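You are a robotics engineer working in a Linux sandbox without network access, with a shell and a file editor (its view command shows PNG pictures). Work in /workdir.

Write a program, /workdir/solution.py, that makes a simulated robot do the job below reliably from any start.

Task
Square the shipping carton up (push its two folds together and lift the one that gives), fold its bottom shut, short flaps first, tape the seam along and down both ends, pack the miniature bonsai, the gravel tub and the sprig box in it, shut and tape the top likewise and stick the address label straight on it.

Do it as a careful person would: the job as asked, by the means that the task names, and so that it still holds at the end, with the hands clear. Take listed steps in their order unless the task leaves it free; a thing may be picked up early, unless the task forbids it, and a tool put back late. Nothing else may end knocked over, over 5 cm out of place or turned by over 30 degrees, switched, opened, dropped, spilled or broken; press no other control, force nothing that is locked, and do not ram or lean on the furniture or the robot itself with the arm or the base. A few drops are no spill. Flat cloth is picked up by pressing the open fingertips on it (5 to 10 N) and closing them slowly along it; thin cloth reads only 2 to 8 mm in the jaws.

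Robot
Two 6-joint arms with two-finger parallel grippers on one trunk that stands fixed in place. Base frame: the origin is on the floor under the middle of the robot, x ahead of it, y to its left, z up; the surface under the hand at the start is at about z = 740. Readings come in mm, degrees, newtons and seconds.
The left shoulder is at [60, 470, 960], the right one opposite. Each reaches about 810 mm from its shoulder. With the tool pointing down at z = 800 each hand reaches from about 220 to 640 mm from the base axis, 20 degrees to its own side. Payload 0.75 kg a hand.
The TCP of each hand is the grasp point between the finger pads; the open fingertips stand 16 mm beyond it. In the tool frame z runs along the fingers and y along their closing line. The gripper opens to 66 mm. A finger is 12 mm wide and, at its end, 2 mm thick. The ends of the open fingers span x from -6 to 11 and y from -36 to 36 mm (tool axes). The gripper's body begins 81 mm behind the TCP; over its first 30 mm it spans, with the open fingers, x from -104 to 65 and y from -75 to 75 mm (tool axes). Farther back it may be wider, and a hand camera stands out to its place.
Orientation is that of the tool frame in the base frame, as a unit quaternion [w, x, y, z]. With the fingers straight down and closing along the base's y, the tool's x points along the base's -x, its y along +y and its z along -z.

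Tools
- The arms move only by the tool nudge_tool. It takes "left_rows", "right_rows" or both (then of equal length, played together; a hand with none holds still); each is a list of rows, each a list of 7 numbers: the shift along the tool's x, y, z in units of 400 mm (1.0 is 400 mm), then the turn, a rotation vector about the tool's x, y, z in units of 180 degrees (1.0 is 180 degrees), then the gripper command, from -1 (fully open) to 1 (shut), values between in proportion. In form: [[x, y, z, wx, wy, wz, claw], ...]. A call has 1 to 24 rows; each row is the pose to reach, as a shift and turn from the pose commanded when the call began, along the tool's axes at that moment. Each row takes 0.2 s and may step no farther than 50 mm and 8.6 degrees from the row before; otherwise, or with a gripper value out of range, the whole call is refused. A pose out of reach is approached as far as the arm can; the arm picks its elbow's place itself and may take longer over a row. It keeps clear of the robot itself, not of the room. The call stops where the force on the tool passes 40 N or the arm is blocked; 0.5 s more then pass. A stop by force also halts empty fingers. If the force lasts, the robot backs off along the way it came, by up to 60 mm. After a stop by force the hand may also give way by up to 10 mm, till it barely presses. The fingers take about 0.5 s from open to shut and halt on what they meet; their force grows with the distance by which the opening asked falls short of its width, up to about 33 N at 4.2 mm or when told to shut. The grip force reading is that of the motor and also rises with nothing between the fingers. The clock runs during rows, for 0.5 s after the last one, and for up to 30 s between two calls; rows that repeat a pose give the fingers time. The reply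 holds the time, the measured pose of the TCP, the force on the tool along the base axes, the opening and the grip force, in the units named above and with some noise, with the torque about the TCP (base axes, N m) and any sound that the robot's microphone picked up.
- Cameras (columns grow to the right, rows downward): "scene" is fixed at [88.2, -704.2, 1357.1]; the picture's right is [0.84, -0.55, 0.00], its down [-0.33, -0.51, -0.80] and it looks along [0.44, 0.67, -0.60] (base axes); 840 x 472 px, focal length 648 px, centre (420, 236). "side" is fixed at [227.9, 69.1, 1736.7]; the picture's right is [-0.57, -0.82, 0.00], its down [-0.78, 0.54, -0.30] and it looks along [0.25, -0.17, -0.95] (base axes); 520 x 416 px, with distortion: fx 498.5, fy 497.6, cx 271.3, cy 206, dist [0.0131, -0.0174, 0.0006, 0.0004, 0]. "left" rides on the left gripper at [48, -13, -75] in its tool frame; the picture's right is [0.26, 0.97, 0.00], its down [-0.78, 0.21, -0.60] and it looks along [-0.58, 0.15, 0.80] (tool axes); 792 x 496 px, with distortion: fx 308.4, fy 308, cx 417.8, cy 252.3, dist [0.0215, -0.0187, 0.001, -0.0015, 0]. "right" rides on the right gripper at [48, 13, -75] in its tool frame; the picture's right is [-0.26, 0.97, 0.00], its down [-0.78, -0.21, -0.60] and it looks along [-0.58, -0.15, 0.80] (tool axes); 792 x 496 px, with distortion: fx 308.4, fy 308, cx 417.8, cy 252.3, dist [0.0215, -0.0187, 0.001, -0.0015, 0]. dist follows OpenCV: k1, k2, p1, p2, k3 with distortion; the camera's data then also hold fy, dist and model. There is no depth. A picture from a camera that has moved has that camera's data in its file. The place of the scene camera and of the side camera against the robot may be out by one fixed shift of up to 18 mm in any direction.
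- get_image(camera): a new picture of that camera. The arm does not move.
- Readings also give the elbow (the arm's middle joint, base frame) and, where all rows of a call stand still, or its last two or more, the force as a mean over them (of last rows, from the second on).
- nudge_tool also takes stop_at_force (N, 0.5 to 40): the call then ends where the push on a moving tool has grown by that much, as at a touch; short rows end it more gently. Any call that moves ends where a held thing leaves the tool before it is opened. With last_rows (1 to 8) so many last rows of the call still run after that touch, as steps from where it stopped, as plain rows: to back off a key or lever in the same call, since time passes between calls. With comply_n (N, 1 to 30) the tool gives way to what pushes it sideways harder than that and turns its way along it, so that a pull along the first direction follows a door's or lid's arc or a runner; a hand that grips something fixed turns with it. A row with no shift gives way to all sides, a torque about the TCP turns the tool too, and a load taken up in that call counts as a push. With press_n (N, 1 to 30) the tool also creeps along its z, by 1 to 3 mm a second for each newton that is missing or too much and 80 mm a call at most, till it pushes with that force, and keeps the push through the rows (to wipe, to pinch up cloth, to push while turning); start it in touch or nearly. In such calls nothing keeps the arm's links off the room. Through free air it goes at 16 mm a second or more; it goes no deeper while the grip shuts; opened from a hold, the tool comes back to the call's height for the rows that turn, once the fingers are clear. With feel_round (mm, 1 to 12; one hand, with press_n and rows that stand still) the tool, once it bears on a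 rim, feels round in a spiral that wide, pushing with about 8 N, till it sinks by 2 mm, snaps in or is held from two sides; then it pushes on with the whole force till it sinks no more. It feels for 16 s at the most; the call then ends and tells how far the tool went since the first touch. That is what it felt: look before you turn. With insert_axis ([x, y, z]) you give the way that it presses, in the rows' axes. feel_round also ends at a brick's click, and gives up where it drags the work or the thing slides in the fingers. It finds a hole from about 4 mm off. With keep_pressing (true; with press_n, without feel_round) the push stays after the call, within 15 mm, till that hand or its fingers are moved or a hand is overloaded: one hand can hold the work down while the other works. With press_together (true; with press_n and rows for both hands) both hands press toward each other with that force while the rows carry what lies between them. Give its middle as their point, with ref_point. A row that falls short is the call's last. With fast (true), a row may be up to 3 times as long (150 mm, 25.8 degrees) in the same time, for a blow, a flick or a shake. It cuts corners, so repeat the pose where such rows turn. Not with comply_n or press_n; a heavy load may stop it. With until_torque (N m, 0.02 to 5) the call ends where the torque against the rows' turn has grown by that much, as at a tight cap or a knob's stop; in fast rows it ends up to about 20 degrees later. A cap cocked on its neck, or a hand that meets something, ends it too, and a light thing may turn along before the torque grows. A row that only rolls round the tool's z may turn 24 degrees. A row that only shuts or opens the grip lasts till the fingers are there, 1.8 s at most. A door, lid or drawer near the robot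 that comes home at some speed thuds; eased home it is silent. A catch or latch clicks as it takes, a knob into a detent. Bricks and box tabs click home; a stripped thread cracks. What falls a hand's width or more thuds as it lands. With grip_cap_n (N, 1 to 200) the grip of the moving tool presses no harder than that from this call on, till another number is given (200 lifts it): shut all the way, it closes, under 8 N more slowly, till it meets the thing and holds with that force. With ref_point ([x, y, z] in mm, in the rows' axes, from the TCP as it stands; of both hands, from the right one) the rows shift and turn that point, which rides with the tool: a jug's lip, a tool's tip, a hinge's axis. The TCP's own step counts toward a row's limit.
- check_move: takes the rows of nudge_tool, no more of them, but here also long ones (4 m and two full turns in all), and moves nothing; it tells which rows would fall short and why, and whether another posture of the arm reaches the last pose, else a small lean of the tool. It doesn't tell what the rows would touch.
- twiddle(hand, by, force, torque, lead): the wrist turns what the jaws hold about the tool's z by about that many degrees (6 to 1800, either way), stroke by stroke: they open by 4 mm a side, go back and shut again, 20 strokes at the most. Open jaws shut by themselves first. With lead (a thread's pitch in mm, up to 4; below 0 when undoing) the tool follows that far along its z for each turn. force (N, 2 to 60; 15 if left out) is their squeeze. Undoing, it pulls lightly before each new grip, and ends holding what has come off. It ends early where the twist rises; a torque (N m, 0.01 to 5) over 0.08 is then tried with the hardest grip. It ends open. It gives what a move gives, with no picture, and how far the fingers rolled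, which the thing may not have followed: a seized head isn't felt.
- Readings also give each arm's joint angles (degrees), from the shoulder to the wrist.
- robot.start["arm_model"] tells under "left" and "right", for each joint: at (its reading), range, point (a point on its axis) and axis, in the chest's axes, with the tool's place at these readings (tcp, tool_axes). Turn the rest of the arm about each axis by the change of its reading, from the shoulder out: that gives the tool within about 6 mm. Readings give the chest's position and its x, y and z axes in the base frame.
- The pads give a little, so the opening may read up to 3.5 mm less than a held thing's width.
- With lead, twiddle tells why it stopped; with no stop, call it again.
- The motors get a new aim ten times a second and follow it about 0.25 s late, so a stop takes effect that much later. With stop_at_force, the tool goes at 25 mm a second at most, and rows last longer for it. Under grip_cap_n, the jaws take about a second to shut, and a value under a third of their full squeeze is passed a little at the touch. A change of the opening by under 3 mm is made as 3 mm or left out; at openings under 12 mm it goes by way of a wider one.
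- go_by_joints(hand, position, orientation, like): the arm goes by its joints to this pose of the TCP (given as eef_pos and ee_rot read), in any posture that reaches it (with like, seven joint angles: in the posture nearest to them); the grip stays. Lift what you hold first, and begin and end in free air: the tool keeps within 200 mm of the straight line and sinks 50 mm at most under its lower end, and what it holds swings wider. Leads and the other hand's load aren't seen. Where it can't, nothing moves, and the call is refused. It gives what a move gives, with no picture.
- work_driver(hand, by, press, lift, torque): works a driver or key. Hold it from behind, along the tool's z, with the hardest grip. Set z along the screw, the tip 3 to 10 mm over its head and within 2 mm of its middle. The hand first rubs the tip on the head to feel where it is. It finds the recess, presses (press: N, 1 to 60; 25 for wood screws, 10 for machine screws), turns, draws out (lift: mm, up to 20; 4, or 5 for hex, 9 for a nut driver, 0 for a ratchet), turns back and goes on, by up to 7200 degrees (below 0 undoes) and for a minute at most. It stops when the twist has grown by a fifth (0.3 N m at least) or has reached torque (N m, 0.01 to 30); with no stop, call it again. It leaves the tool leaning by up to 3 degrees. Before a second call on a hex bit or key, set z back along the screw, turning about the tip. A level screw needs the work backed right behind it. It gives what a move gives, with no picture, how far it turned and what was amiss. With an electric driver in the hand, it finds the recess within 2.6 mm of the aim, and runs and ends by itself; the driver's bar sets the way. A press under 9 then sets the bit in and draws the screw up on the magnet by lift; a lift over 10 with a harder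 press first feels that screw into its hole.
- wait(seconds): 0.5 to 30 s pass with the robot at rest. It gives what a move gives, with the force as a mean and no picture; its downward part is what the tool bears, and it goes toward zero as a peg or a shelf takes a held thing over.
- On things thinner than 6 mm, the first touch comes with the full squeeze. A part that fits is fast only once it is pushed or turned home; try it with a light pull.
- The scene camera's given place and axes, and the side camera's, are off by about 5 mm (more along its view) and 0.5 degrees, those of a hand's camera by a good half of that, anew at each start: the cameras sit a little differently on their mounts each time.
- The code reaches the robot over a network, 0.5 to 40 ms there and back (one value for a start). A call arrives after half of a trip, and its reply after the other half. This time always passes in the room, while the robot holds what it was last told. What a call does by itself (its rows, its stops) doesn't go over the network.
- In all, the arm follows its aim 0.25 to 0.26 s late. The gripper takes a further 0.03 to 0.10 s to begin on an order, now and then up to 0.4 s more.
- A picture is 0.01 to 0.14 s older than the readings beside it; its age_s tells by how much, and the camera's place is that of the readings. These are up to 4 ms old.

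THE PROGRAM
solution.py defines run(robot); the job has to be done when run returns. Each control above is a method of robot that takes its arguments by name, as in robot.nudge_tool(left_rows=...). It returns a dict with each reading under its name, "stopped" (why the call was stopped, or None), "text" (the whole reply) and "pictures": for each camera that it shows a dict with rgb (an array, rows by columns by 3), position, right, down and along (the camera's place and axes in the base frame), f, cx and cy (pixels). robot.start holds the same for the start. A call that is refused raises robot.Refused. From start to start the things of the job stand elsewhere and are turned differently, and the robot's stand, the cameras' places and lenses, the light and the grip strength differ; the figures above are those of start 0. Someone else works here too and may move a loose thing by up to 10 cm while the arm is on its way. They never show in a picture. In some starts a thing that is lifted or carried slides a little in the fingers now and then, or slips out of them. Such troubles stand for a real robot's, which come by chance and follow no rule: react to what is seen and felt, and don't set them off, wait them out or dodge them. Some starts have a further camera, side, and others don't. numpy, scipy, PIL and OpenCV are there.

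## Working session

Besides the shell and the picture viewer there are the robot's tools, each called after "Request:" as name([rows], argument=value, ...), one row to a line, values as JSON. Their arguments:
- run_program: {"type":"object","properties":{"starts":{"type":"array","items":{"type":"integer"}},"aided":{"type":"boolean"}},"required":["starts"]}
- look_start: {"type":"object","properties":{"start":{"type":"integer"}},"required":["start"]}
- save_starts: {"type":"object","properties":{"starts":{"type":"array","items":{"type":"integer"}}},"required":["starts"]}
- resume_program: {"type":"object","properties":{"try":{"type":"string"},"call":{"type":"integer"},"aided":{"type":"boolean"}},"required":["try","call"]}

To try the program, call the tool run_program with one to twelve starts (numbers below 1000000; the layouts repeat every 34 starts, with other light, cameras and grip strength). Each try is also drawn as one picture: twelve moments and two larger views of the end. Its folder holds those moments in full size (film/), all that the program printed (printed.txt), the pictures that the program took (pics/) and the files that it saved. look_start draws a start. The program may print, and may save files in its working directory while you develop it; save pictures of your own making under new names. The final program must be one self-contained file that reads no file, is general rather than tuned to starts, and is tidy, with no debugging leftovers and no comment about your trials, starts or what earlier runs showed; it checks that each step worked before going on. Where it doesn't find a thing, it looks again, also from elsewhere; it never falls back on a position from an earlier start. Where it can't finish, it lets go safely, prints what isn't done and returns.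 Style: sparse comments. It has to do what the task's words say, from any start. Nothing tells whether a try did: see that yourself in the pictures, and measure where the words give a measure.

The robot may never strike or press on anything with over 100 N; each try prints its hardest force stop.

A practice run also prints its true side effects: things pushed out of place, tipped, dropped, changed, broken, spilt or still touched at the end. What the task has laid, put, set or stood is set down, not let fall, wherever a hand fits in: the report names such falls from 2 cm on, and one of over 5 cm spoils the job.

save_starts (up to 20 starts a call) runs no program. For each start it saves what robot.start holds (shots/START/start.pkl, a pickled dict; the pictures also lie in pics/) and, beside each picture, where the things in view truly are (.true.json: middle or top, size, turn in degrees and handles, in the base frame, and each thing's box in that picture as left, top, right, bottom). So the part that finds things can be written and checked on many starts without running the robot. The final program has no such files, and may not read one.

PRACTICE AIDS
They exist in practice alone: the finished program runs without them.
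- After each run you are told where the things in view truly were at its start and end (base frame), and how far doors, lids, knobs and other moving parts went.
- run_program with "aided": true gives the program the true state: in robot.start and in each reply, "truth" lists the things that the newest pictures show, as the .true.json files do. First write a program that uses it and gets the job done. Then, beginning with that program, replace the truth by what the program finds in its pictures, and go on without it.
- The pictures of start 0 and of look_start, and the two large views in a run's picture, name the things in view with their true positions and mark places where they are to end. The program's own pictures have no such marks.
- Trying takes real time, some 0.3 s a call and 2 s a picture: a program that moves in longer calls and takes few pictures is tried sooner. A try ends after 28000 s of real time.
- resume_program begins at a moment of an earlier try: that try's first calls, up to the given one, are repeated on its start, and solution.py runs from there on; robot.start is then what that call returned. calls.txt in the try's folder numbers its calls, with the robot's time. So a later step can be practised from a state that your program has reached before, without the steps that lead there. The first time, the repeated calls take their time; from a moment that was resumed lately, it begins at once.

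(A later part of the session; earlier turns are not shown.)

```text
truly, at the start (base frame, mm): shipping carton middle [444.0, -36.0, 742.0], turned -66.0 degrees; miniature bonsai middle [597.0, 117.0, 783.0], turned -108.0 degrees; shipping carton inside top [399.0, -56.0, 818.0], turned -66.0 degrees; gravel tub middle [386.0, 292.0, 771.0], turned 151.0 degrees; sprig box middle [349.0, 172.0, 757.0], turned -178.0 degrees; address label middle [587.0, 261.0, 815.0], turned -111.0 degrees; shipping carton left bottom flap middle [348.0, -40.0, 748.0], turned to 0.0 degrees (shut 90.0, open 0.0); shipping carton front bottom flap middle [358.0, -74.0, 742.0], turned to 0.0 degrees (shut 90.0, open 0.0); shipping carton left wall middle [430.0, -4.0, 748.0], turned to 2.0 degrees (shut 90.0, open 0.0); shipping carton back bottom flap middle [419.0, -211.0, 751.0], turned to 0.0 degrees (shut 90.0, open 0.0); shipping carton right bottom flap middle [437.0, -241.0, 744.0], turned to -0.0 degrees (shut 90.0, open 0.0); shipping carton back wall middle [505.0, -173.0, 751.0], turned to 178.0 degrees (shut 90.0, open 0.0); shipping carton left top flap middle [512.0, 33.0, 748.0], turned to 0.0 degrees (shut 90.0, open 0.0); shipping carton front top flap middle [530.0, 3.0, 742.0], turned to 0.0 degrees (shut 90.0, open 0.0); shipping carton right wall middle [520.0, -205.0, 744.0], turned to 2.0 degrees (shut 90.0, open 0.0); shipping carton back top flap middle [591.0, -134.0, 751.0], turned to 0.0 degrees (shut 90.0, open 0.0)
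truly, at the end (base frame, mm): shipping carton middle [444.0, -36.0, 742.0], turned -66.0 degrees; miniature bonsai middle [515.0, 381.0, 783.0], turned -146.0 degrees; shipping carton inside top [399.0, -56.0, 818.0], turned -66.0 degrees; gravel tub middle [416.0, 310.0, 771.0], turned 155.0 degrees; sprig box middle [295.0, 359.0, 757.0], turned -157.0 degrees; address label middle [587.0, 261.0, 815.0], turned -111.0 degrees; red tape gun middle [452.0, -450.0, 769.0], turned 10.0 degrees; shipping carton right bottom flap middle [437.0, -241.0, 744.0], turned to -0.0 degrees (shut 90.0, open 0.0); shipping carton back bottom flap middle [419.0, -211.0, 751.0], turned to 0.0 degrees (shut 90.0, open 0.0); shipping carton right wall middle [520.0, -205.0, 744.0], turned to 2.0 degrees (shut 90.0, open 0.0); shipping carton back wall middle [505.0, -173.0, 751.0], turned to 178.0 degrees (shut 90.0, open 0.0); label feeder middle [611.0, 252.0, 777.0], turned -111.0 degrees; shipping carton front bottom flap middle [358.0, -74.0, 742.0], turned to 0.0 degrees (shut 90.0, open 0.0)
truly, parts that move: shipping carton left bottom flap turns from 90 (shut) to 0 (open) degrees: 0 at the start, 0 to 0 on the way, 0 at the end; shipping carton front bottom flap turns from 90 (shut) to 0 (open) degrees: 0 at the start, 0 to 0 on the way, 0 at the end; shipping carton left wall turns from 90 (shut) to 0 (open) degrees: 2 at the start, 2 to 2 on the way, 2 at the end; shipping carton back bottom flap turns from 90 (shut) to 0 (open) degrees: 0 at the start, 0 to 0 on the way, 0 at the end; shipping carton right bottom flap turns from 90 (shut) to 0 (open) degrees: -0 at the start, -0 to -0 on the way, -0 at the end; shipping carton back wall turns from 90 (shut) to 0 (open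) degrees: 178 at the start, 178 to 178 on the way, 178 at the end; shipping carton left top flap turns from 90 (shut) to 0 (open) degrees: 0 at the start, 0 to 0 on the way, 0 at the end; shipping carton front top flap turns from 90 (shut) to 0 (open) degrees: 0 at the start, 0 to 0 on the way, 0 at the end
Trouble in the step "open the carton": stopped in row 5 (left hand): the force on the tool passed its limit at 40 N (the readings are from after the stop); the commanded pose is now the measured one
Trouble in the step "open the carton": stopped in row 5 (left hand): the force on the tool passed its limit at 40 N (the readings are from after the stop); the commanded pose is now the measured one
Trouble in the step "open the carton": stopped in row 5 (left hand): the force on the tool passed its limit at 40 N (the readings are from after the stop); the commanded pose is now the measured one
Trouble in the step "open the carton": stopped in row 5 (left hand): the force on the tool passed its limit at 40 N (the readings are from after the stop); the commanded pose is now the measured one
Trouble in the step "open the carton": stopped in row 5 (left hand): the force on the tool passed its limit at 40 N (the readings are from after the stop); the commanded pose is now the measured one
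Not done: open the carton, stand it up, square it, fold the bottom flaps, tape the bottom, put the tape gun back, turn the carton over, spread the top flaps, pack the items, fold the top flaps, tape the top, put the tape gun back again, stick the label on

start 198: the program ran to its end; ended at 1241 s after 1028 calls; force stops 0; side effects: none; picture: runs/124_start198/film.png
truly, at the start (base frame, mm): shipping carton middle [397.0, -230.0, 742.0], turned -93.0 degrees; miniature bonsai middle [422.0, -22.0, 783.0], turned 123.0 degrees; shipping carton inside top [347.0, -227.0, 818.0], turned -93.0 degrees; gravel tub middle [349.0, 168.0, 771.0], turned 180.0 degrees; sprig box middle [312.0, 10.0, 757.0], turned -19.0 degrees; address label middle [589.0, 32.0, 815.0], turned -102.0 degrees; shipping carton left bottom flap middle [309.0, -190.0, 748.0], turned to 0.0 degrees (shut 90.0, open 0.0); shipping carton left wall middle [399.0, -195.0, 748.0], turned to 2.0 degrees (shut 90.0, open 0.0); label feeder middle [614.0, 27.0, 777.0], turned -102.0 degrees; shipping carton back wall middle [389.0, -380.0, 751.0], turned to 178.0 degrees (shut 90.0, open 0.0); shipping carton back top flap middle [483.0, -384.0, 751.0], turned to 0.0 degrees (shut 90.0, open 0.0); shipping carton back bottom flap middle [296.0, -375.0, 751.0], turned to 0.0 degrees (shut 90.0, open 0.0); shipping carton front bottom flap middle [303.0, -225.0, 742.0], turned to 0.0 degrees (shut 90.0, open 0.0); shipping carton left top flap middle [488.0, -199.0, 748.0], turned to 0.0 degrees (shut 90.0, open 0.0); shipping carton front top flap middle [491.0, -235.0, 742.0], turned to 0.0 degrees (shut 90.0, open 0.0)
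truly, at the end (base frame, mm): shipping carton middle [434.0, -124.0, 797.0], turned -49.0 degrees; miniature bonsai middle [389.0, -182.0, 788.0], turned -50.0 degrees; shipping carton inside top [376.0, -174.0, 748.0], turned -49.0 degrees; gravel tub middle [430.0, -235.0, 778.0], turned -11.0 degrees; sprig box middle [334.0, -132.0, 765.0], turned -50.0 degrees; address label middle [360.0, -186.0, 855.0], turned -140.0 degrees; shipping carton right top flap middle [424.0, -230.0, 849.0], turned to 90.0 degrees (shut 90.0, open 0.0); shipping carton back top flap middle [347.0, -200.0, 853.0], turned to 90.3 degrees (shut 90.0, open 0.0); shipping carton back wall middle [318.0, -225.0, 797.0], turned to 90.6 degrees (shut 90.0, open 0.0); shipping carton right wall middle [449.0, -259.0, 797.0], turned to 89.4 degrees (shut 90.0, open 0.0); shipping carton front top flap middle [405.0, -149.0, 853.0], turned to 90.2 degrees (shut 90.0, open 0.0); shipping carton left top flap middle [328.0, -118.0, 849.0], turned to 90.0 degrees (shut 90.0, open 0.0); shipping carton back bottom flap middle [347.0, -200.0, 742.0], turned to 90.0 degrees (shut 90.0, open 0.0); shipping carton front bottom flap middle [405.0, -149.0, 742.0], turned to 90.0 degrees (shut 90.0, open 0.0); shipping carton left wall middle [303.0, -90.0, 797.0], turned to 89.4 degrees (shut 90.0, open 0.0); shipping carton left bottom flap middle [328.0, -118.0, 745.0], turned to 89.7 degrees (shut 90.0, open 0.0)
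truly, parts that move: shipping carton left bottom flap turns from 90 (shut) to 0 (open) degrees: 0 at the start, 0 to 141.2 on the way, 89.7 at the end; shipping carton left wall turns from 90 (shut) to 0 (open) degrees: 2 at the start, 2 to 135 on the way, 89.4 at the end; shipping carton back wall turns from 90 (shut) to 0 (open) degrees: 178 at the start, 45 to 178 on the way, 90.6 at the end; shipping carton back top flap turns from 90 (shut) to 0 (open) degrees: 0 at the start, -45 to 90.3 on the way, 90.3 at the end; shipping carton back bottom flap turns from 90 (shut) to 0 (open) degrees: 0 at the start, -6.1 to 90.3 on the way, 90 at the end; shipping carton front bottom flap turns from 90 (shut) to 0 (open) degrees: 0 at the start, -2.7 to 90.3 on the way, 90 at the end; shipping carton left top flap turns from 90 (shut) to 0 (open) degrees: 0 at the start, 0 to 141.3 on the way, 90 at the end; shipping carton front top flap turns from 90 (shut) to 0 (open) degrees: 0 at the start, -45.7 to 90.3 on the way, 90.2 at the end
The carton is packed, taped and labelled.

start 199: the program ran to its end; ended at 1701 s after 1394 calls; force stops 0; side effects: none; picture: runs/124_start199/film.png
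truly, at the start (base frame, mm): shipping carton middle [416.0, -97.0, 742.0], turned -96.0 degrees; miniature bonsai middle [385.0, 78.0, 783.0], turned -136.0 degrees; shipping carton inside top [367.0, -93.0, 818.0], turned -96.0 degrees; gravel tub middle [288.0, 58.0, 771.0], turned 5.0 degrees; sprig box middle [320.0, 242.0, 757.0], turned 75.0 degrees; address label middle [555.0, 220.0, 815.0], turned -90.0 degrees; shipping carton front bottom flap middle [323.0, -88.0, 742.0], turned to 0.0 degrees (shut 90.0, open 0.0); shipping carton left bottom flap middle [330.0, -54.0, 748.0], turned to 0.0 degrees (shut 90.0, open 0.0); shipping carton back bottom flap middle [308.0, -237.0, 751.0], turned to 0.0 degrees (shut 90.0, open 0.0); shipping carton left wall middle [419.0, -62.0, 748.0], turned to 2.0 degrees (shut 90.0, open 0.0); shipping carton back wall middle [401.0, -247.0, 751.0], turned to 178.0 degrees (shut 90.0, open 0.0); shipping carton right bottom flap middle [308.0, -273.0, 744.0], turned to -0.0 degrees (shut 90.0, open 0.0); shipping carton right wall middle [398.0, -282.0, 744.0], turned to 2.0 degrees (shut 90.0, open 0.0); shipping carton left top flap middle [509.0, -71.0, 748.0], turned to 0.0 degrees (shut 90.0, open 0.0); shipping carton front top flap middle [509.0, -107.0, 742.0], turned to 0.0 degrees (shut 90.0, open 0.0); label feeder middle [581.0, 220.0, 777.0], turned -90.0 degrees
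truly, at the end (base frame, mm): miniature bonsai middle [384.0, -185.0, 788.0], turned 45.0 degrees; gravel tub middle [426.0, -231.0, 778.0], turned -171.0 degrees; sprig box middle [326.0, -130.0, 765.0], turned -50.0 degrees; address label middle [356.0, -190.0, 855.0], turned -137.0 degrees; shipping carton right top flap middle [422.0, -229.0, 849.0], turned to 89.9 degrees (shut 90.0, open 0.0); shipping carton back top flap middle [344.0, -202.0, 853.0], turned to 90.2 degrees (shut 90.0, open 0.0); shipping carton back wall middle [316.0, -228.0, 797.0], turned to 90.6 degrees (shut 90.0, open 0.0); red tape gun middle [465.0, -458.0, 769.0], turned 9.0 degrees; shipping carton right wall middle [448.0, -257.0, 797.0], turned to 89.4 degrees (shut 90.0, open 0.0); shipping carton front top flap middle [400.0, -148.0, 853.0], turned to 90.2 degrees (shut 90.0, open 0.0); shipping carton left top flap middle [322.0, -121.0, 849.0], turned to 89.9 degrees (shut 90.0, open 0.0); shipping carton back bottom flap middle [344.0, -202.0, 742.0], turned to 90.0 degrees (shut 90.0, open 0.0); shipping carton left wall middle [295.0, -93.0, 797.0], turned to 89.4 degrees (shut 90.0, open 0.0); shipping carton front bottom flap middle [400.0, -148.0, 742.0], turned to 90.0 degrees (shut 90.0, open 0.0); label feeder middle [581.0, 220.0, 777.0], turned -90.0 degrees; shipping carton left bottom flap middle [322.0, -121.0, 745.0], turned to 89.7 degrees (shut 90.0, open 0.0)
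truly, parts that move: shipping carton front bottom flap turns from 90 (shut) to 0 (open) degrees: 0 at the start, -3.3 to 90.3 on the way, 90 at the end; shipping carton left bottom flap turns from 90 (shut) to 0 (open) degrees: 0 at the start, 0 to 141.4 on the way, 89.7 at the end; shipping carton back bottom flap turns from 90 (shut) to 0 (open) degrees: 0 at the start, -3.7 to 90.3 on the way, 90 at the end; shipping carton left wall turns from 90 (shut) to 0 (open) degrees: 2 at the start, 2 to 134.2 on the way, 89.4 at the end; shipping carton back wall turns from 90 (shut) to 0 (open) degrees: 178 at the start, 45.8 to 178 on the way, 90.6 at the end; shipping carton right bottom flap turns from 90 (shut) to 0 (open) degrees: -0 at the start, -1.5 to 138.9 on the way, 89.7 at the end; shipping carton right wall turns from 90 (shut) to 0 (open) degrees: 2 at the start, 2 to 134.2 on the way, 89.4 at the end; shipping carton left top flap turns from 90 (shut) to 0 (open) degrees: 0 at the start, -5.4 to 141.1 on the way, 89.9 at the end
Trouble in the step "pack the items": stopped in row 10 (left hand): the held thing left the tool; the commanded pose is now the measured one
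Trouble in the step "tape the top": the tape did not take
Trouble in the step "put the tape gun back again": stopped in row 13 (right hand): the held thing left the tool; the commanded pose is now the measured one
The carton is packed, taped and labelled.

start 201: the program ran to its end; ended at 1271 s after 926 calls; force stops 0; side effects: none; picture: runs/124_start201/film.png
truly, at the start (base frame, mm): shipping carton middle [509.0, -148.0, 742.0], turned -102.0 degrees; miniature bonsai middle [559.0, 266.0, 783.0], turned 58.0 degrees; shipping carton inside top [460.0, -138.0, 818.0], turned -102.0 degrees; gravel tub middle [400.0, 53.0, 771.0], turned 128.0 degrees; sprig box middle [517.0, 74.0, 757.0], turned -148.0 degrees; address label middle [674.0, 162.0, 815.0], turned -81.0 degrees; shipping carton back bottom flap middle [386.0, -275.0, 751.0], turned to 0.0 degrees (shut 90.0, open 0.0); shipping carton front bottom flap middle [417.0, -128.0, 742.0], turned to 0.0 degrees (shut 90.0, open 0.0); shipping carton left bottom flap middle [428.0, -95.0, 748.0], turned to 0.0 degrees (shut 90.0, open 0.0); shipping carton back wall middle [478.0, -295.0, 751.0], turned to 178.0 degrees (shut 90.0, open 0.0); shipping carton left wall middle [516.0, -114.0, 748.0], turned to 2.0 degrees (shut 90.0, open 0.0); shipping carton back top flap middle [570.0, -314.0, 751.0], turned to 0.0 degrees (shut 90.0, open 0.0); shipping carton front top flap middle [601.0, -168.0, 742.0], turned to 0.0 degrees (shut 90.0, open 0.0); shipping carton left top flap middle [604.0, -132.0, 748.0], turned to 0.0 degrees (shut 90.0, open 0.0)
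truly, at the end (base frame, mm): shipping carton middle [516.0, 108.0, 797.0], turned -85.0 degrees; miniature bonsai middle [557.0, 384.0, 783.0], turned 70.0 degrees; shipping carton inside top [440.0, 102.0, 748.0], turned -85.0 degrees; gravel tub middle [396.0, 413.0, 771.0], turned 169.0 degrees; sprig box middle [442.0, 312.0, 757.0], turned -130.0 degrees; address label middle [674.0, 162.0, 815.0], turned -81.0 degrees; shipping carton left top flap middle [430.0, 213.0, 887.0], turned to -1.1 degrees (shut 90.0, open 0.0); shipping carton left wall middle [430.0, 212.0, 797.0], turned to 89.4 degrees (shut 90.0, open 0.0); shipping carton back top flap middle [347.0, 93.0, 888.0], turned to -24.5 degrees (shut 90.0, open 0.0); shipping carton left bottom flap middle [434.0, 174.0, 746.0], turned to 89.8 degrees (shut 90.0, open 0.0); red tape gun middle [593.0, -515.0, 769.0], turned 4.0 degrees; shipping carton front top flap middle [532.0, 109.0, 888.0], turned to -24.0 degrees (shut 90.0, open 0.0); shipping carton back wall middle [363.0, 94.0, 797.0], turned to 90.6 degrees (shut 90.0, open 0.0); shipping carton back bottom flap middle [401.0, 97.0, 742.0], turned to 90.1 degrees (shut 90.0, open 0.0); shipping carton right top flap middle [449.0, -10.0, 887.0], turned to 0.2 degrees (shut 90.0, open 0.0)
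truly, parts that move: shipping carton back bottom flap turns from 90 (shut) to 0 (open) degrees: 0 at the start, -3.8 to 90.3 on the way, 90.1 at the end; shipping carton front bottom flap turns from 90 (shut) to 0 (open) degrees: 0 at the start, -4.6 to 90.3 on the way, 90.1 at the end; shipping carton left bottom flap turns from 90 (shut) to 0 (open) degrees: 0 at the start, 0 to 141.2 on the way, 89.8 at the end; shipping carton back wall turns from 90 (shut) to 0 (open) degrees: 178 at the start, 45.9 to 178 on the way, 90.6 at the end; shipping carton left wall turns from 90 (shut) to 0 (open) degrees: 2 at the start, 2 to 134.1 on the way, 89.4 at the end; shipping carton back top flap turns from 90 (shut) to 0 (open) degrees: 0 at the start, -45.7 to 4.8 on the way, -24.5 at the end; shipping carton front top flap turns from 90 (shut) to 0 (open) degrees: 0 at the start, -45.2 to 6.1 on the way, -24 at the end; shipping carton left top flap turns from 90 (shut) to 0 (open) degrees: 0 at the start, -2.9 to 0.4 on the way, -1.1 at the end
Trouble in the step "tape the bottom": the carton has slid out of reach
Trouble in the step "spread the top flaps": the long flaps do not stay out
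Trouble in the step "spread the top flaps": the long flaps do not stay out
Trouble in the step "spread the top flaps": the long flaps do not stay out
Trouble in the step "spread the top flaps": the long flaps do not stay out
Trouble in the step "spread the top flaps": the long flaps do not stay out
Not done: spread the top flaps, pack the items, fold the top flaps, tape the top, put the tape gun back again, stick the label on
```

```bash
cd /workdir; ls runs/124_start195 runs/124_start195/pics | head -50; cat tmp/c.py; cat tmp/v.py; grep -n "stopped\|force" runs/124_start195/calls.txt | head; sed -n 95,125p runs/124_start195/calls.txt | cut -c1-200
```

```text
runs/124_start195:
calls.txt
film
film.png
pics
printed.txt
solution.py

runs/124_start195/pics:
000_left.json
000_left.png
000_right.json
000_right.png
000_scene.json
000_scene.png
000_side.json
000_side.png
001_scene.json
001_scene.png
002_left.json
002_left.png
003_right.json
003_right.png
009_scene.json
009_scene.png
011_right.json
011_right.png
015_left.json
015_left.png
018_left.json
018_left.png
020_left.json
020_left.png
024_left.json
024_left.png
027_left.json
027_left.png
029_left.json
029_left.png
033_left.json
033_left.png
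037_left.json
037_left.png
041_right.json
041_right.png
044_right.json
044_right.png
046_right.json
046_right.png
049_right.json
import sys,pickle,glob,numpy as np
np.set_printoptions(suppress=True,linewidth=170,precision=1)
run,a,b,h=sys.argv[1],int(sys.argv[2]),int(sys.argv[3]),sys.argv[4]; names=sys.argv[5:]
d=glob.glob('runs/'+run+'*')[0]; L=pickle.load(open(d+'/log.pkl','rb')); S=pickle.load(open(d+'/state.pkl','rb')); off=S[min(S)][0]
for k in range(a,b+1):
    n,kw,r=L[k-off]
    T=[(t['name'][-9:],t.get('centre'),t.get('yaw'),t.get('tilt')) for t in r.get('truth',[]) if any(t['name'].endswith(x) for x in names)]
    if n=='get_image': print(k,'img',kw['camera'],*T); continue
    if n=='nudge_tool' and h+'_rows' not in kw: continue
    print(k,n[:5],len(kw.get(h+'_rows',[])),r[h+'_eef_pos'],r[h+'_force'],r[h+'_opening'],(r.get('stopped') or '')[:60],r.get('heard') or '',*T)
import sys; sys.path.insert(0,'/workdir/dev'); from off import *
import io
def state(run,n):
    class Un(pickle.Unpickler):
        def persistent_load(s,n): return None if n=='ROBOT' else globals()[n]
    return Un(io.BytesIO(pickle.load(open(rundir(run)+'/state.pkl','rb'))[n][1])).load()
class Run:
    "R=Run(name); R.view(call) -> View (R.rig's arms stand as at that call); R.T(call) -> truth; R.pics = {call: cam}"
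    def __init__(s,run):
        s.name=run; s.S=pickle.load(open(rundir(run)+'/state.pkl','rb')); s.rig=state(run,max(s.S)); s.off=s.S[min(s.S)][0]; s.L=pickle.load(open(rundir(run)+'/log.pkl','rb'))
        s.pics={i+s.off:kw['camera'] for i,(n,kw,r) in enumerate(s.L) if n=='get_image'}; s.out=open(rundir(run)+'/out.txt').read().split('\n')
    def reading(s,k): return next(r for n,kw,r in s.L[k-s.off::-1] if 'left_eef_pos' in r)
    def at(s,k):
        for a in s.rig.arms.values(): a.update(s.reading(k))
        return s.rig
    def view(s,k):
        c=s.pics[k]; p=s.L[k-s.off][2]['pictures'][c]; return View(s.at(k),c,dict(p,rgb=cv2.imdecode(p['rgb'],1)))
    def T(s,k): return names(s.L[k-s.off][2])
    def snap(s,k): return state(s.name,max(n for n,(c,_) in s.S.items() if c<=k))
def pic(v,gain=1): return np.clip(v.rgb*gain,0,255).astype(np.uint8)[...,::-1].copy()
if __name__=='__main__':
    # v.py run cols width calls...   |   v.py run a b
    R=Run(sys.argv[1])
    if len(sys.argv)==4: print(*[f'{k}{c[0]}' for k,c in R.pics.items() if int(sys.argv[2])<=k<=int(sys.argv[3])])
    else: mont([pic(R.view(int(k))) for k in sys.argv[4:]],int(sys.argv[2]),int(sys.argv[3]))
95 144.1 s nudge_tool
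96 145.8 s nudge_tool
97 148.1 s nudge_tool
98 150.1 s nudge_tool
99 150.8 s nudge_tool
100 152.1 s nudge_tool
101 153.4 s nudge_tool
102 162.8 s nudge_tool
103 163.5 s nudge_tool
104 163.5 s get_image
105 163.6 s get_image
106 163.6 s get_image
107 164.9 s nudge_tool
108 165.6 s nudge_tool
109 166.3 s nudge_tool
110 167.0 s nudge_tool
111 167.7 s nudge_tool
112 169.2 s nudge_tool
113 170.5 s nudge_tool
114 171.8 s nudge_tool
115 173.0 s nudge_tool
116 174.1 s nudge_tool
117 175.4 s nudge_tool
118 176.1 s nudge_tool
119 176.8 s go_by_joints
120 179.6 s nudge_tool
121 181.1 s nudge_tool
122 181.1 s get_image
123 183.4 s nudge_tool
124 183.4 s get_image
125 185.8 s nudge_tool
```

View /workdir/runs/124_start195/film.png

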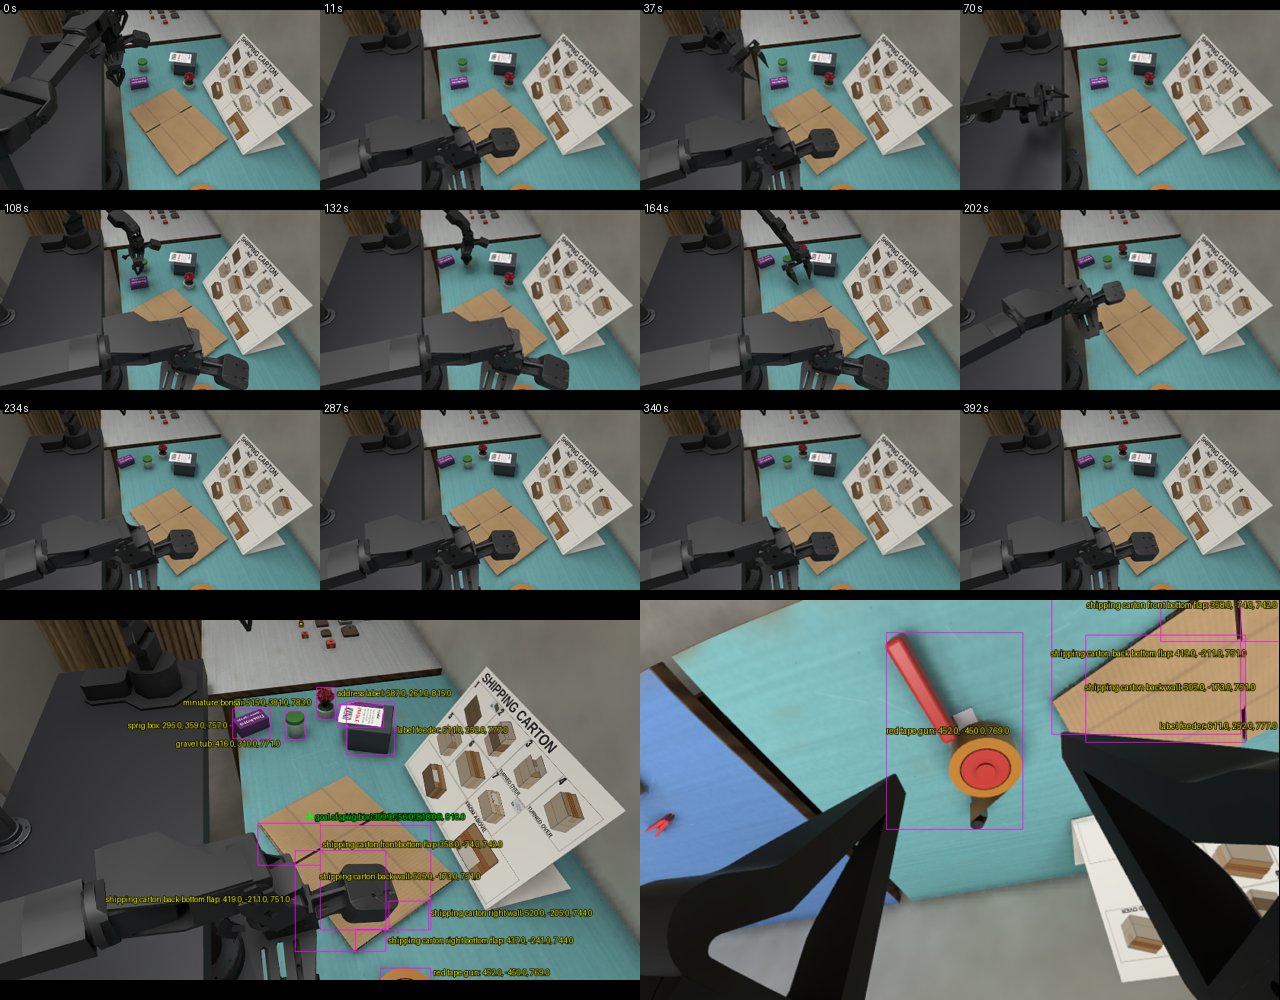

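```bash
cd /workdir && ./bd && cat bd | head -40
```

```text
#!/usr/bin/env python3
# bd [last step] [run first-step]   builds the dev solution
import sys,glob,pickle,base64,os
os.chdir('/workdir'); a=sys.argv[1:]; last=int(a[0]) if a else 99; st=''; off=first=0
if len(a)>1:
    d=sorted(glob.glob(f'runs/{a[1]}*'))[0]; first=int(a[2]); off,raw=pickle.load(open(d+'/state.pkl','rb'))[first]; st=base64.b64encode(raw).decode(); print('resume',os.path.basename(d),'call',off)
src=''.join(open(x).read() for x in sorted(glob.glob('src/[a-y]_*.py')))+f'\nSTATE={st!r}; OFFSET={off}; FIRST={first}; LAST={last}\n'+open('dev/hook.py').read()
compile(src,'solution.py','exec'); open('solution.py','w').write(src)
```

Request:
run_program(starts=[195,189,201], aided=true)

```text
start 195: the program ran to its end; ended at 401 s after 246 calls; force stops 5, the hardest at 41 N; side effects: none; picture: runs/125_start195/film.png
truly, at the start (base frame, mm): shipping carton middle [444.0, -36.0, 742.0], turned -66.0 degrees; miniature bonsai middle [597.0, 117.0, 783.0], turned -108.0 degrees; shipping carton inside top [399.0, -56.0, 818.0], turned -66.0 degrees; gravel tub middle [386.0, 292.0, 771.0], turned 151.0 degrees; sprig box middle [349.0, 172.0, 757.0], turned -178.0 degrees; address label middle [587.0, 261.0, 815.0], turned -111.0 degrees; shipping carton left bottom flap middle [348.0, -40.0, 748.0], turned to 0.0 degrees (shut 90.0, open 0.0); shipping carton front bottom flap middle [358.0, -74.0, 742.0], turned to 0.0 degrees (shut 90.0, open 0.0); shipping carton left wall middle [430.0, -4.0, 748.0], turned to 2.0 degrees (shut 90.0, open 0.0); shipping carton back bottom flap middle [419.0, -211.0, 751.0], turned to 0.0 degrees (shut 90.0, open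 0.0); shipping carton right bottom flap middle [437.0, -241.0, 744.0], turned to -0.0 degrees (shut 90.0, open 0.0); shipping carton back wall middle [505.0, -173.0, 751.0], turned to 178.0 degrees (shut 90.0, open 0.0); shipping carton left top flap middle [512.0, 33.0, 748.0], turned to 0.0 degrees (shut 90.0, open 0.0); shipping carton front top flap middle [530.0, 3.0, 742.0], turned to 0.0 degrees (shut 90.0, open 0.0); shipping carton right wall middle [520.0, -205.0, 744.0], turned to 2.0 degrees (shut 90.0, open 0.0); shipping carton back top flap middle [591.0, -134.0, 751.0], turned to 0.0 degrees (shut 90.0, open 0.0)
truly, at the end (base frame, mm): shipping carton middle [444.0, -36.0, 742.0], turned -66.0 degrees; miniature bonsai middle [515.0, 382.0, 783.0], turned -84.0 degrees; shipping carton inside top [399.0, -56.0, 818.0], turned -66.0 degrees; gravel tub middle [414.0, 310.0, 771.0], turned 154.0 degrees; sprig box middle [295.0, 360.0, 757.0], turned -157.0 degrees; address label middle [587.0, 261.0, 815.0], turned -111.0 degrees; red tape gun middle [452.0, -450.0, 769.0], turned 10.0 degrees; shipping carton right bottom flap middle [437.0, -241.0, 744.0], turned to -0.0 degrees (shut 90.0, open 0.0); shipping carton back bottom flap middle [419.0, -211.0, 751.0], turned to 0.0 degrees (shut 90.0, open 0.0); shipping carton right wall middle [520.0, -205.0, 744.0], turned to 2.0 degrees (shut 90.0, open 0.0); shipping carton back wall middle [505.0, -173.0, 751.0], turned to 178.0 degrees (shut 90.0, open 0.0); label feeder middle [611.0, 252.0, 777.0], turned -111.0 degrees; shipping carton front bottom flap middle [358.0, -74.0, 742.0], turned to 0.0 degrees (shut 90.0, open 0.0)
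truly, parts that move: shipping carton left bottom flap turns from 90 (shut) to 0 (open) degrees: 0 at the start, 0 to 0 on the way, 0 at the end; shipping carton front bottom flap turns from 90 (shut) to 0 (open) degrees: 0 at the start, 0 to 0 on the way, 0 at the end; shipping carton left wall turns from 90 (shut) to 0 (open) degrees: 2 at the start, 2 to 2 on the way, 2 at the end; shipping carton back bottom flap turns from 90 (shut) to 0 (open) degrees: 0 at the start, 0 to 0 on the way, 0 at the end; shipping carton right bottom flap turns from 90 (shut) to 0 (open) degrees: -0 at the start, -0 to -0 on the way, -0 at the end; shipping carton back wall turns from 90 (shut) to 0 (open) degrees: 178 at the start, 178 to 178 on the way, 178 at the end; shipping carton left top flap turns from 90 (shut) to 0 (open) degrees: 0 at the start, 0 to 0 on the way, 0 at the end; shipping carton front top flap turns from 90 (shut) to 0 (open) degrees: 0 at the start, 0 to 0 on the way, 0 at the end

start 189: the program ran to its end; ended at 1320 s after 1089 calls; force stops 0; side effects: none; picture: runs/125_start189/film.png
truly, at the start (base frame, mm): shipping carton middle [380.0, -149.0, 742.0], turned -91.0 degrees; miniature bonsai middle [410.0, 76.0, 783.0], turned 73.0 degrees; shipping carton inside top [330.0, -148.0, 818.0], turned -91.0 degrees; gravel tub middle [343.0, 211.0, 771.0], turned -37.0 degrees; sprig box middle [312.0, 47.0, 757.0], turned -175.0 degrees; address label middle [599.0, 128.0, 815.0], turned -83.0 degrees; shipping carton left bottom flap middle [290.0, -113.0, 748.0], turned to 0.0 degrees (shut 90.0, open 0.0); shipping carton front bottom flap middle [286.0, -148.0, 742.0], turned to 0.0 degrees (shut 90.0,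 open 0.0); shipping carton left wall middle [380.0, -113.0, 748.0], turned to 2.0 degrees (shut 90.0, open 0.0); shipping carton back bottom flap middle [284.0, -297.0, 751.0], turned to 0.0 degrees (shut 90.0, open 0.0); shipping carton back wall middle [378.0, -298.0, 751.0], turned to 178.0 degrees (shut 90.0, open 0.0); shipping carton left top flap middle [470.0, -114.0, 748.0], turned to 0.0 degrees (shut 90.0, open 0.0); shipping carton front top flap middle [473.0, -149.0, 742.0], turned to 0.0 degrees (shut 90.0, open 0.0); shipping carton right bottom flap middle [288.0, -333.0, 744.0], turned to -0.0 degrees (shut 90.0, open 0.0); shipping carton right wall middle [378.0, -334.0, 744.0], turned to 2.0 degrees (shut 90.0, open 0.0); label feeder middle [625.0, 131.0, 777.0], turned -83.0 degrees
truly, at the end (base frame, mm): miniature bonsai middle [380.0, -169.0, 786.0], turned -102.0 degrees; shipping carton inside top [372.0, -161.0, 748.0], turned -48.0 degrees; gravel tub middle [427.0, -218.0, 778.0], turned 134.0 degrees; sprig box middle [332.0, -115.0, 765.0], turned 130.0 degrees; address label middle [361.0, -175.0, 855.0], turned -139.0 degrees; shipping carton right top flap middle [422.0, -216.0, 849.0], turned to 90.0 degrees (shut 90.0, open 0.0); shipping carton back top flap middle [344.0, -188.0, 853.0], turned to 90.3 degrees (shut 90.0, open 0.0); red tape gun middle [446.0, -499.0, 769.0], turned 7.0 degrees; shipping carton back wall middle [316.0, -213.0, 797.0], turned to 90.5 degrees (shut 90.0, open 0.0); shipping carton right wall middle [447.0, -245.0, 797.0], turned to 89.5 degrees (shut 90.0, open 0.0); shipping carton front top flap middle [401.0, -135.0, 853.0], turned to 90.2 degrees (shut 90.0, open 0.0); shipping carton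 left top flap middle [324.0, -106.0, 849.0], turned to 90.0 degrees (shut 90.0, open 0.0); shipping carton back bottom flap middle [344.0, -188.0, 742.0], turned to 90.0 degrees (shut 90.0, open 0.0); shipping carton front bottom flap middle [401.0, -135.0, 742.0], turned to 90.0 degrees (shut 90.0, open 0.0); shipping carton left wall middle [298.0, -78.0, 797.0], turned to 89.5 degrees (shut 90.0, open 0.0); shipping carton left bottom flap middle [324.0, -106.0, 745.0], turned to 89.7 degrees (shut 90.0, open 0.0)
truly, parts that move: shipping carton left bottom flap turns from 90 (shut) to 0 (open) degrees: 0 at the start, 0 to 141.1 on the way, 89.7 at the end; shipping carton front bottom flap turns from 90 (shut) to 0 (open) degrees: 0 at the start, -5.4 to 90.3 on the way, 90 at the end; shipping carton left wall turns from 90 (shut) to 0 (open) degrees: 2 at the start, 2 to 135 on the way, 89.5 at the end; shipping carton back bottom flap turns from 90 (shut) to 0 (open) degrees: 0 at the start, -4.8 to 90.3 on the way, 90 at the end; shipping carton back wall turns from 90 (shut) to 0 (open) degrees: 178 at the start, 45 to 178 on the way, 90.5 at the end; shipping carton left top flap turns from 90 (shut) to 0 (open) degrees: 0 at the start, -0.4 to 140.8 on the way, 90 at the end; shipping carton front top flap turns from 90 (shut) to 0 (open) degrees: 0 at the start, -44.8 to 90.3 on the way, 90.2 at the end; shipping carton right bottom flap turns from 90 (shut) to 0 (open) degrees: -0 at the start, -0.9 to 141.3 on the way, 89.7 at the end

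start 201: the program ran to its end; ended at 1278 s after 936 calls; force stops 0; side effects: none; picture: runs/125_start201/film.png
truly, at the start (base frame, mm): shipping carton middle [509.0, -148.0, 742.0], turned -102.0 degrees; miniature bonsai middle [559.0, 266.0, 783.0], turned 58.0 degrees; shipping carton inside top [460.0, -138.0, 818.0], turned -102.0 degrees; gravel tub middle [400.0, 53.0, 771.0], turned 128.0 degrees; sprig box middle [517.0, 74.0, 757.0], turned -148.0 degrees; address label middle [674.0, 162.0, 815.0], turned -81.0 degrees; shipping carton back bottom flap middle [386.0, -275.0, 751.0], turned to 0.0 degrees (shut 90.0, open 0.0); shipping carton front bottom flap middle [417.0, -128.0, 742.0], turned to 0.0 degrees (shut 90.0, open 0.0); shipping carton left bottom flap middle [428.0, -95.0, 748.0], turned to 0.0 degrees (shut 90.0, open 0.0); shipping carton back wall middle [478.0, -295.0, 751.0], turned to 178.0 degrees (shut 90.0, open 0.0); shipping carton left wall middle [516.0, -114.0, 748.0], turned to 2.0 degrees (shut 90.0, open 0.0); shipping carton back top flap middle [570.0, -314.0, 751.0], turned to 0.0 degrees (shut 90.0, open 0.0); shipping carton front top flap middle [601.0, -168.0, 742.0], turned to 0.0 degrees (shut 90.0, open 0.0); shipping carton left top flap middle [604.0, -132.0, 748.0], turned to 0.0 degrees (shut 90.0, open 0.0)
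truly, at the end (base frame, mm): shipping carton middle [516.0, 111.0, 797.0], turned -85.0 degrees; miniature bonsai middle [556.0, 385.0, 783.0], turned 70.0 degrees; shipping carton inside top [440.0, 104.0, 748.0], turned -85.0 degrees; gravel tub middle [396.0, 415.0, 771.0], turned 170.0 degrees; sprig box middle [444.0, 311.0, 757.0], turned -130.0 degrees; address label middle [674.0, 162.0, 815.0], turned -81.0 degrees; shipping carton left top flap middle [430.0, 213.0, 887.0], turned to -1.0 degrees (shut 90.0, open 0.0); shipping carton left wall middle [430.0, 213.0, 797.0], turned to 87.4 degrees (shut 90.0, open 0.0); shipping carton back top flap middle [348.0, 90.0, 888.0], turned to -24.7 degrees (shut 90.0, open 0.0); shipping carton left bottom flap middle [435.0, 175.0, 746.0], turned to 89.8 degrees (shut 90.0, open 0.0); shipping carton front top flap middle [532.0, 112.0, 888.0], turned to -24.4 degrees (shut 90.0, open 0.0); red tape gun middle [592.0, -515.0, 769.0], turned 5.0 degrees; shipping carton back wall middle [364.0, 91.0, 797.0], turned to 92.6 degrees (shut 90.0, open 0.0); shipping carton back bottom flap middle [402.0, 95.0, 742.0], turned to 90.1 degrees (shut 90.0, open 0.0); shipping carton right top flap middle [450.0, -10.0, 887.0], turned to 0.2 degrees (shut 90.0, open 0.0)
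truly, parts that move: shipping carton back bottom flap turns from 90 (shut) to 0 (open) degrees: 0 at the start, -4.8 to 90.3 on the way, 90.1 at the end; shipping carton front bottom flap turns from 90 (shut) to 0 (open) degrees: 0 at the start, -3.5 to 90.3 on the way, 90.1 at the end; shipping carton left bottom flap turns from 90 (shut) to 0 (open) degrees: 0 at the start, 0 to 141.1 on the way, 89.8 at the end; shipping carton back wall turns from 90 (shut) to 0 (open) degrees: 178 at the start, 46.3 to 178 on the way, 92.6 at the end; shipping carton left wall turns from 90 (shut) to 0 (open) degrees: 2 at the start, 2 to 133.7 on the way, 87.4 at the end; shipping carton back top flap turns from 90 (shut) to 0 (open) degrees: 0 at the start, -45.9 to 2.9 on the way, -24.7 at the end; shipping carton front top flap turns from 90 (shut) to 0 (open) degrees: 0 at the start, -45.3 to 7.4 on the way, -24.4 at the end; shipping carton left top flap turns from 90 (shut) to 0 (open) degrees: 0 at the start, -4 to 0.4 on the way, -1 at the end
```

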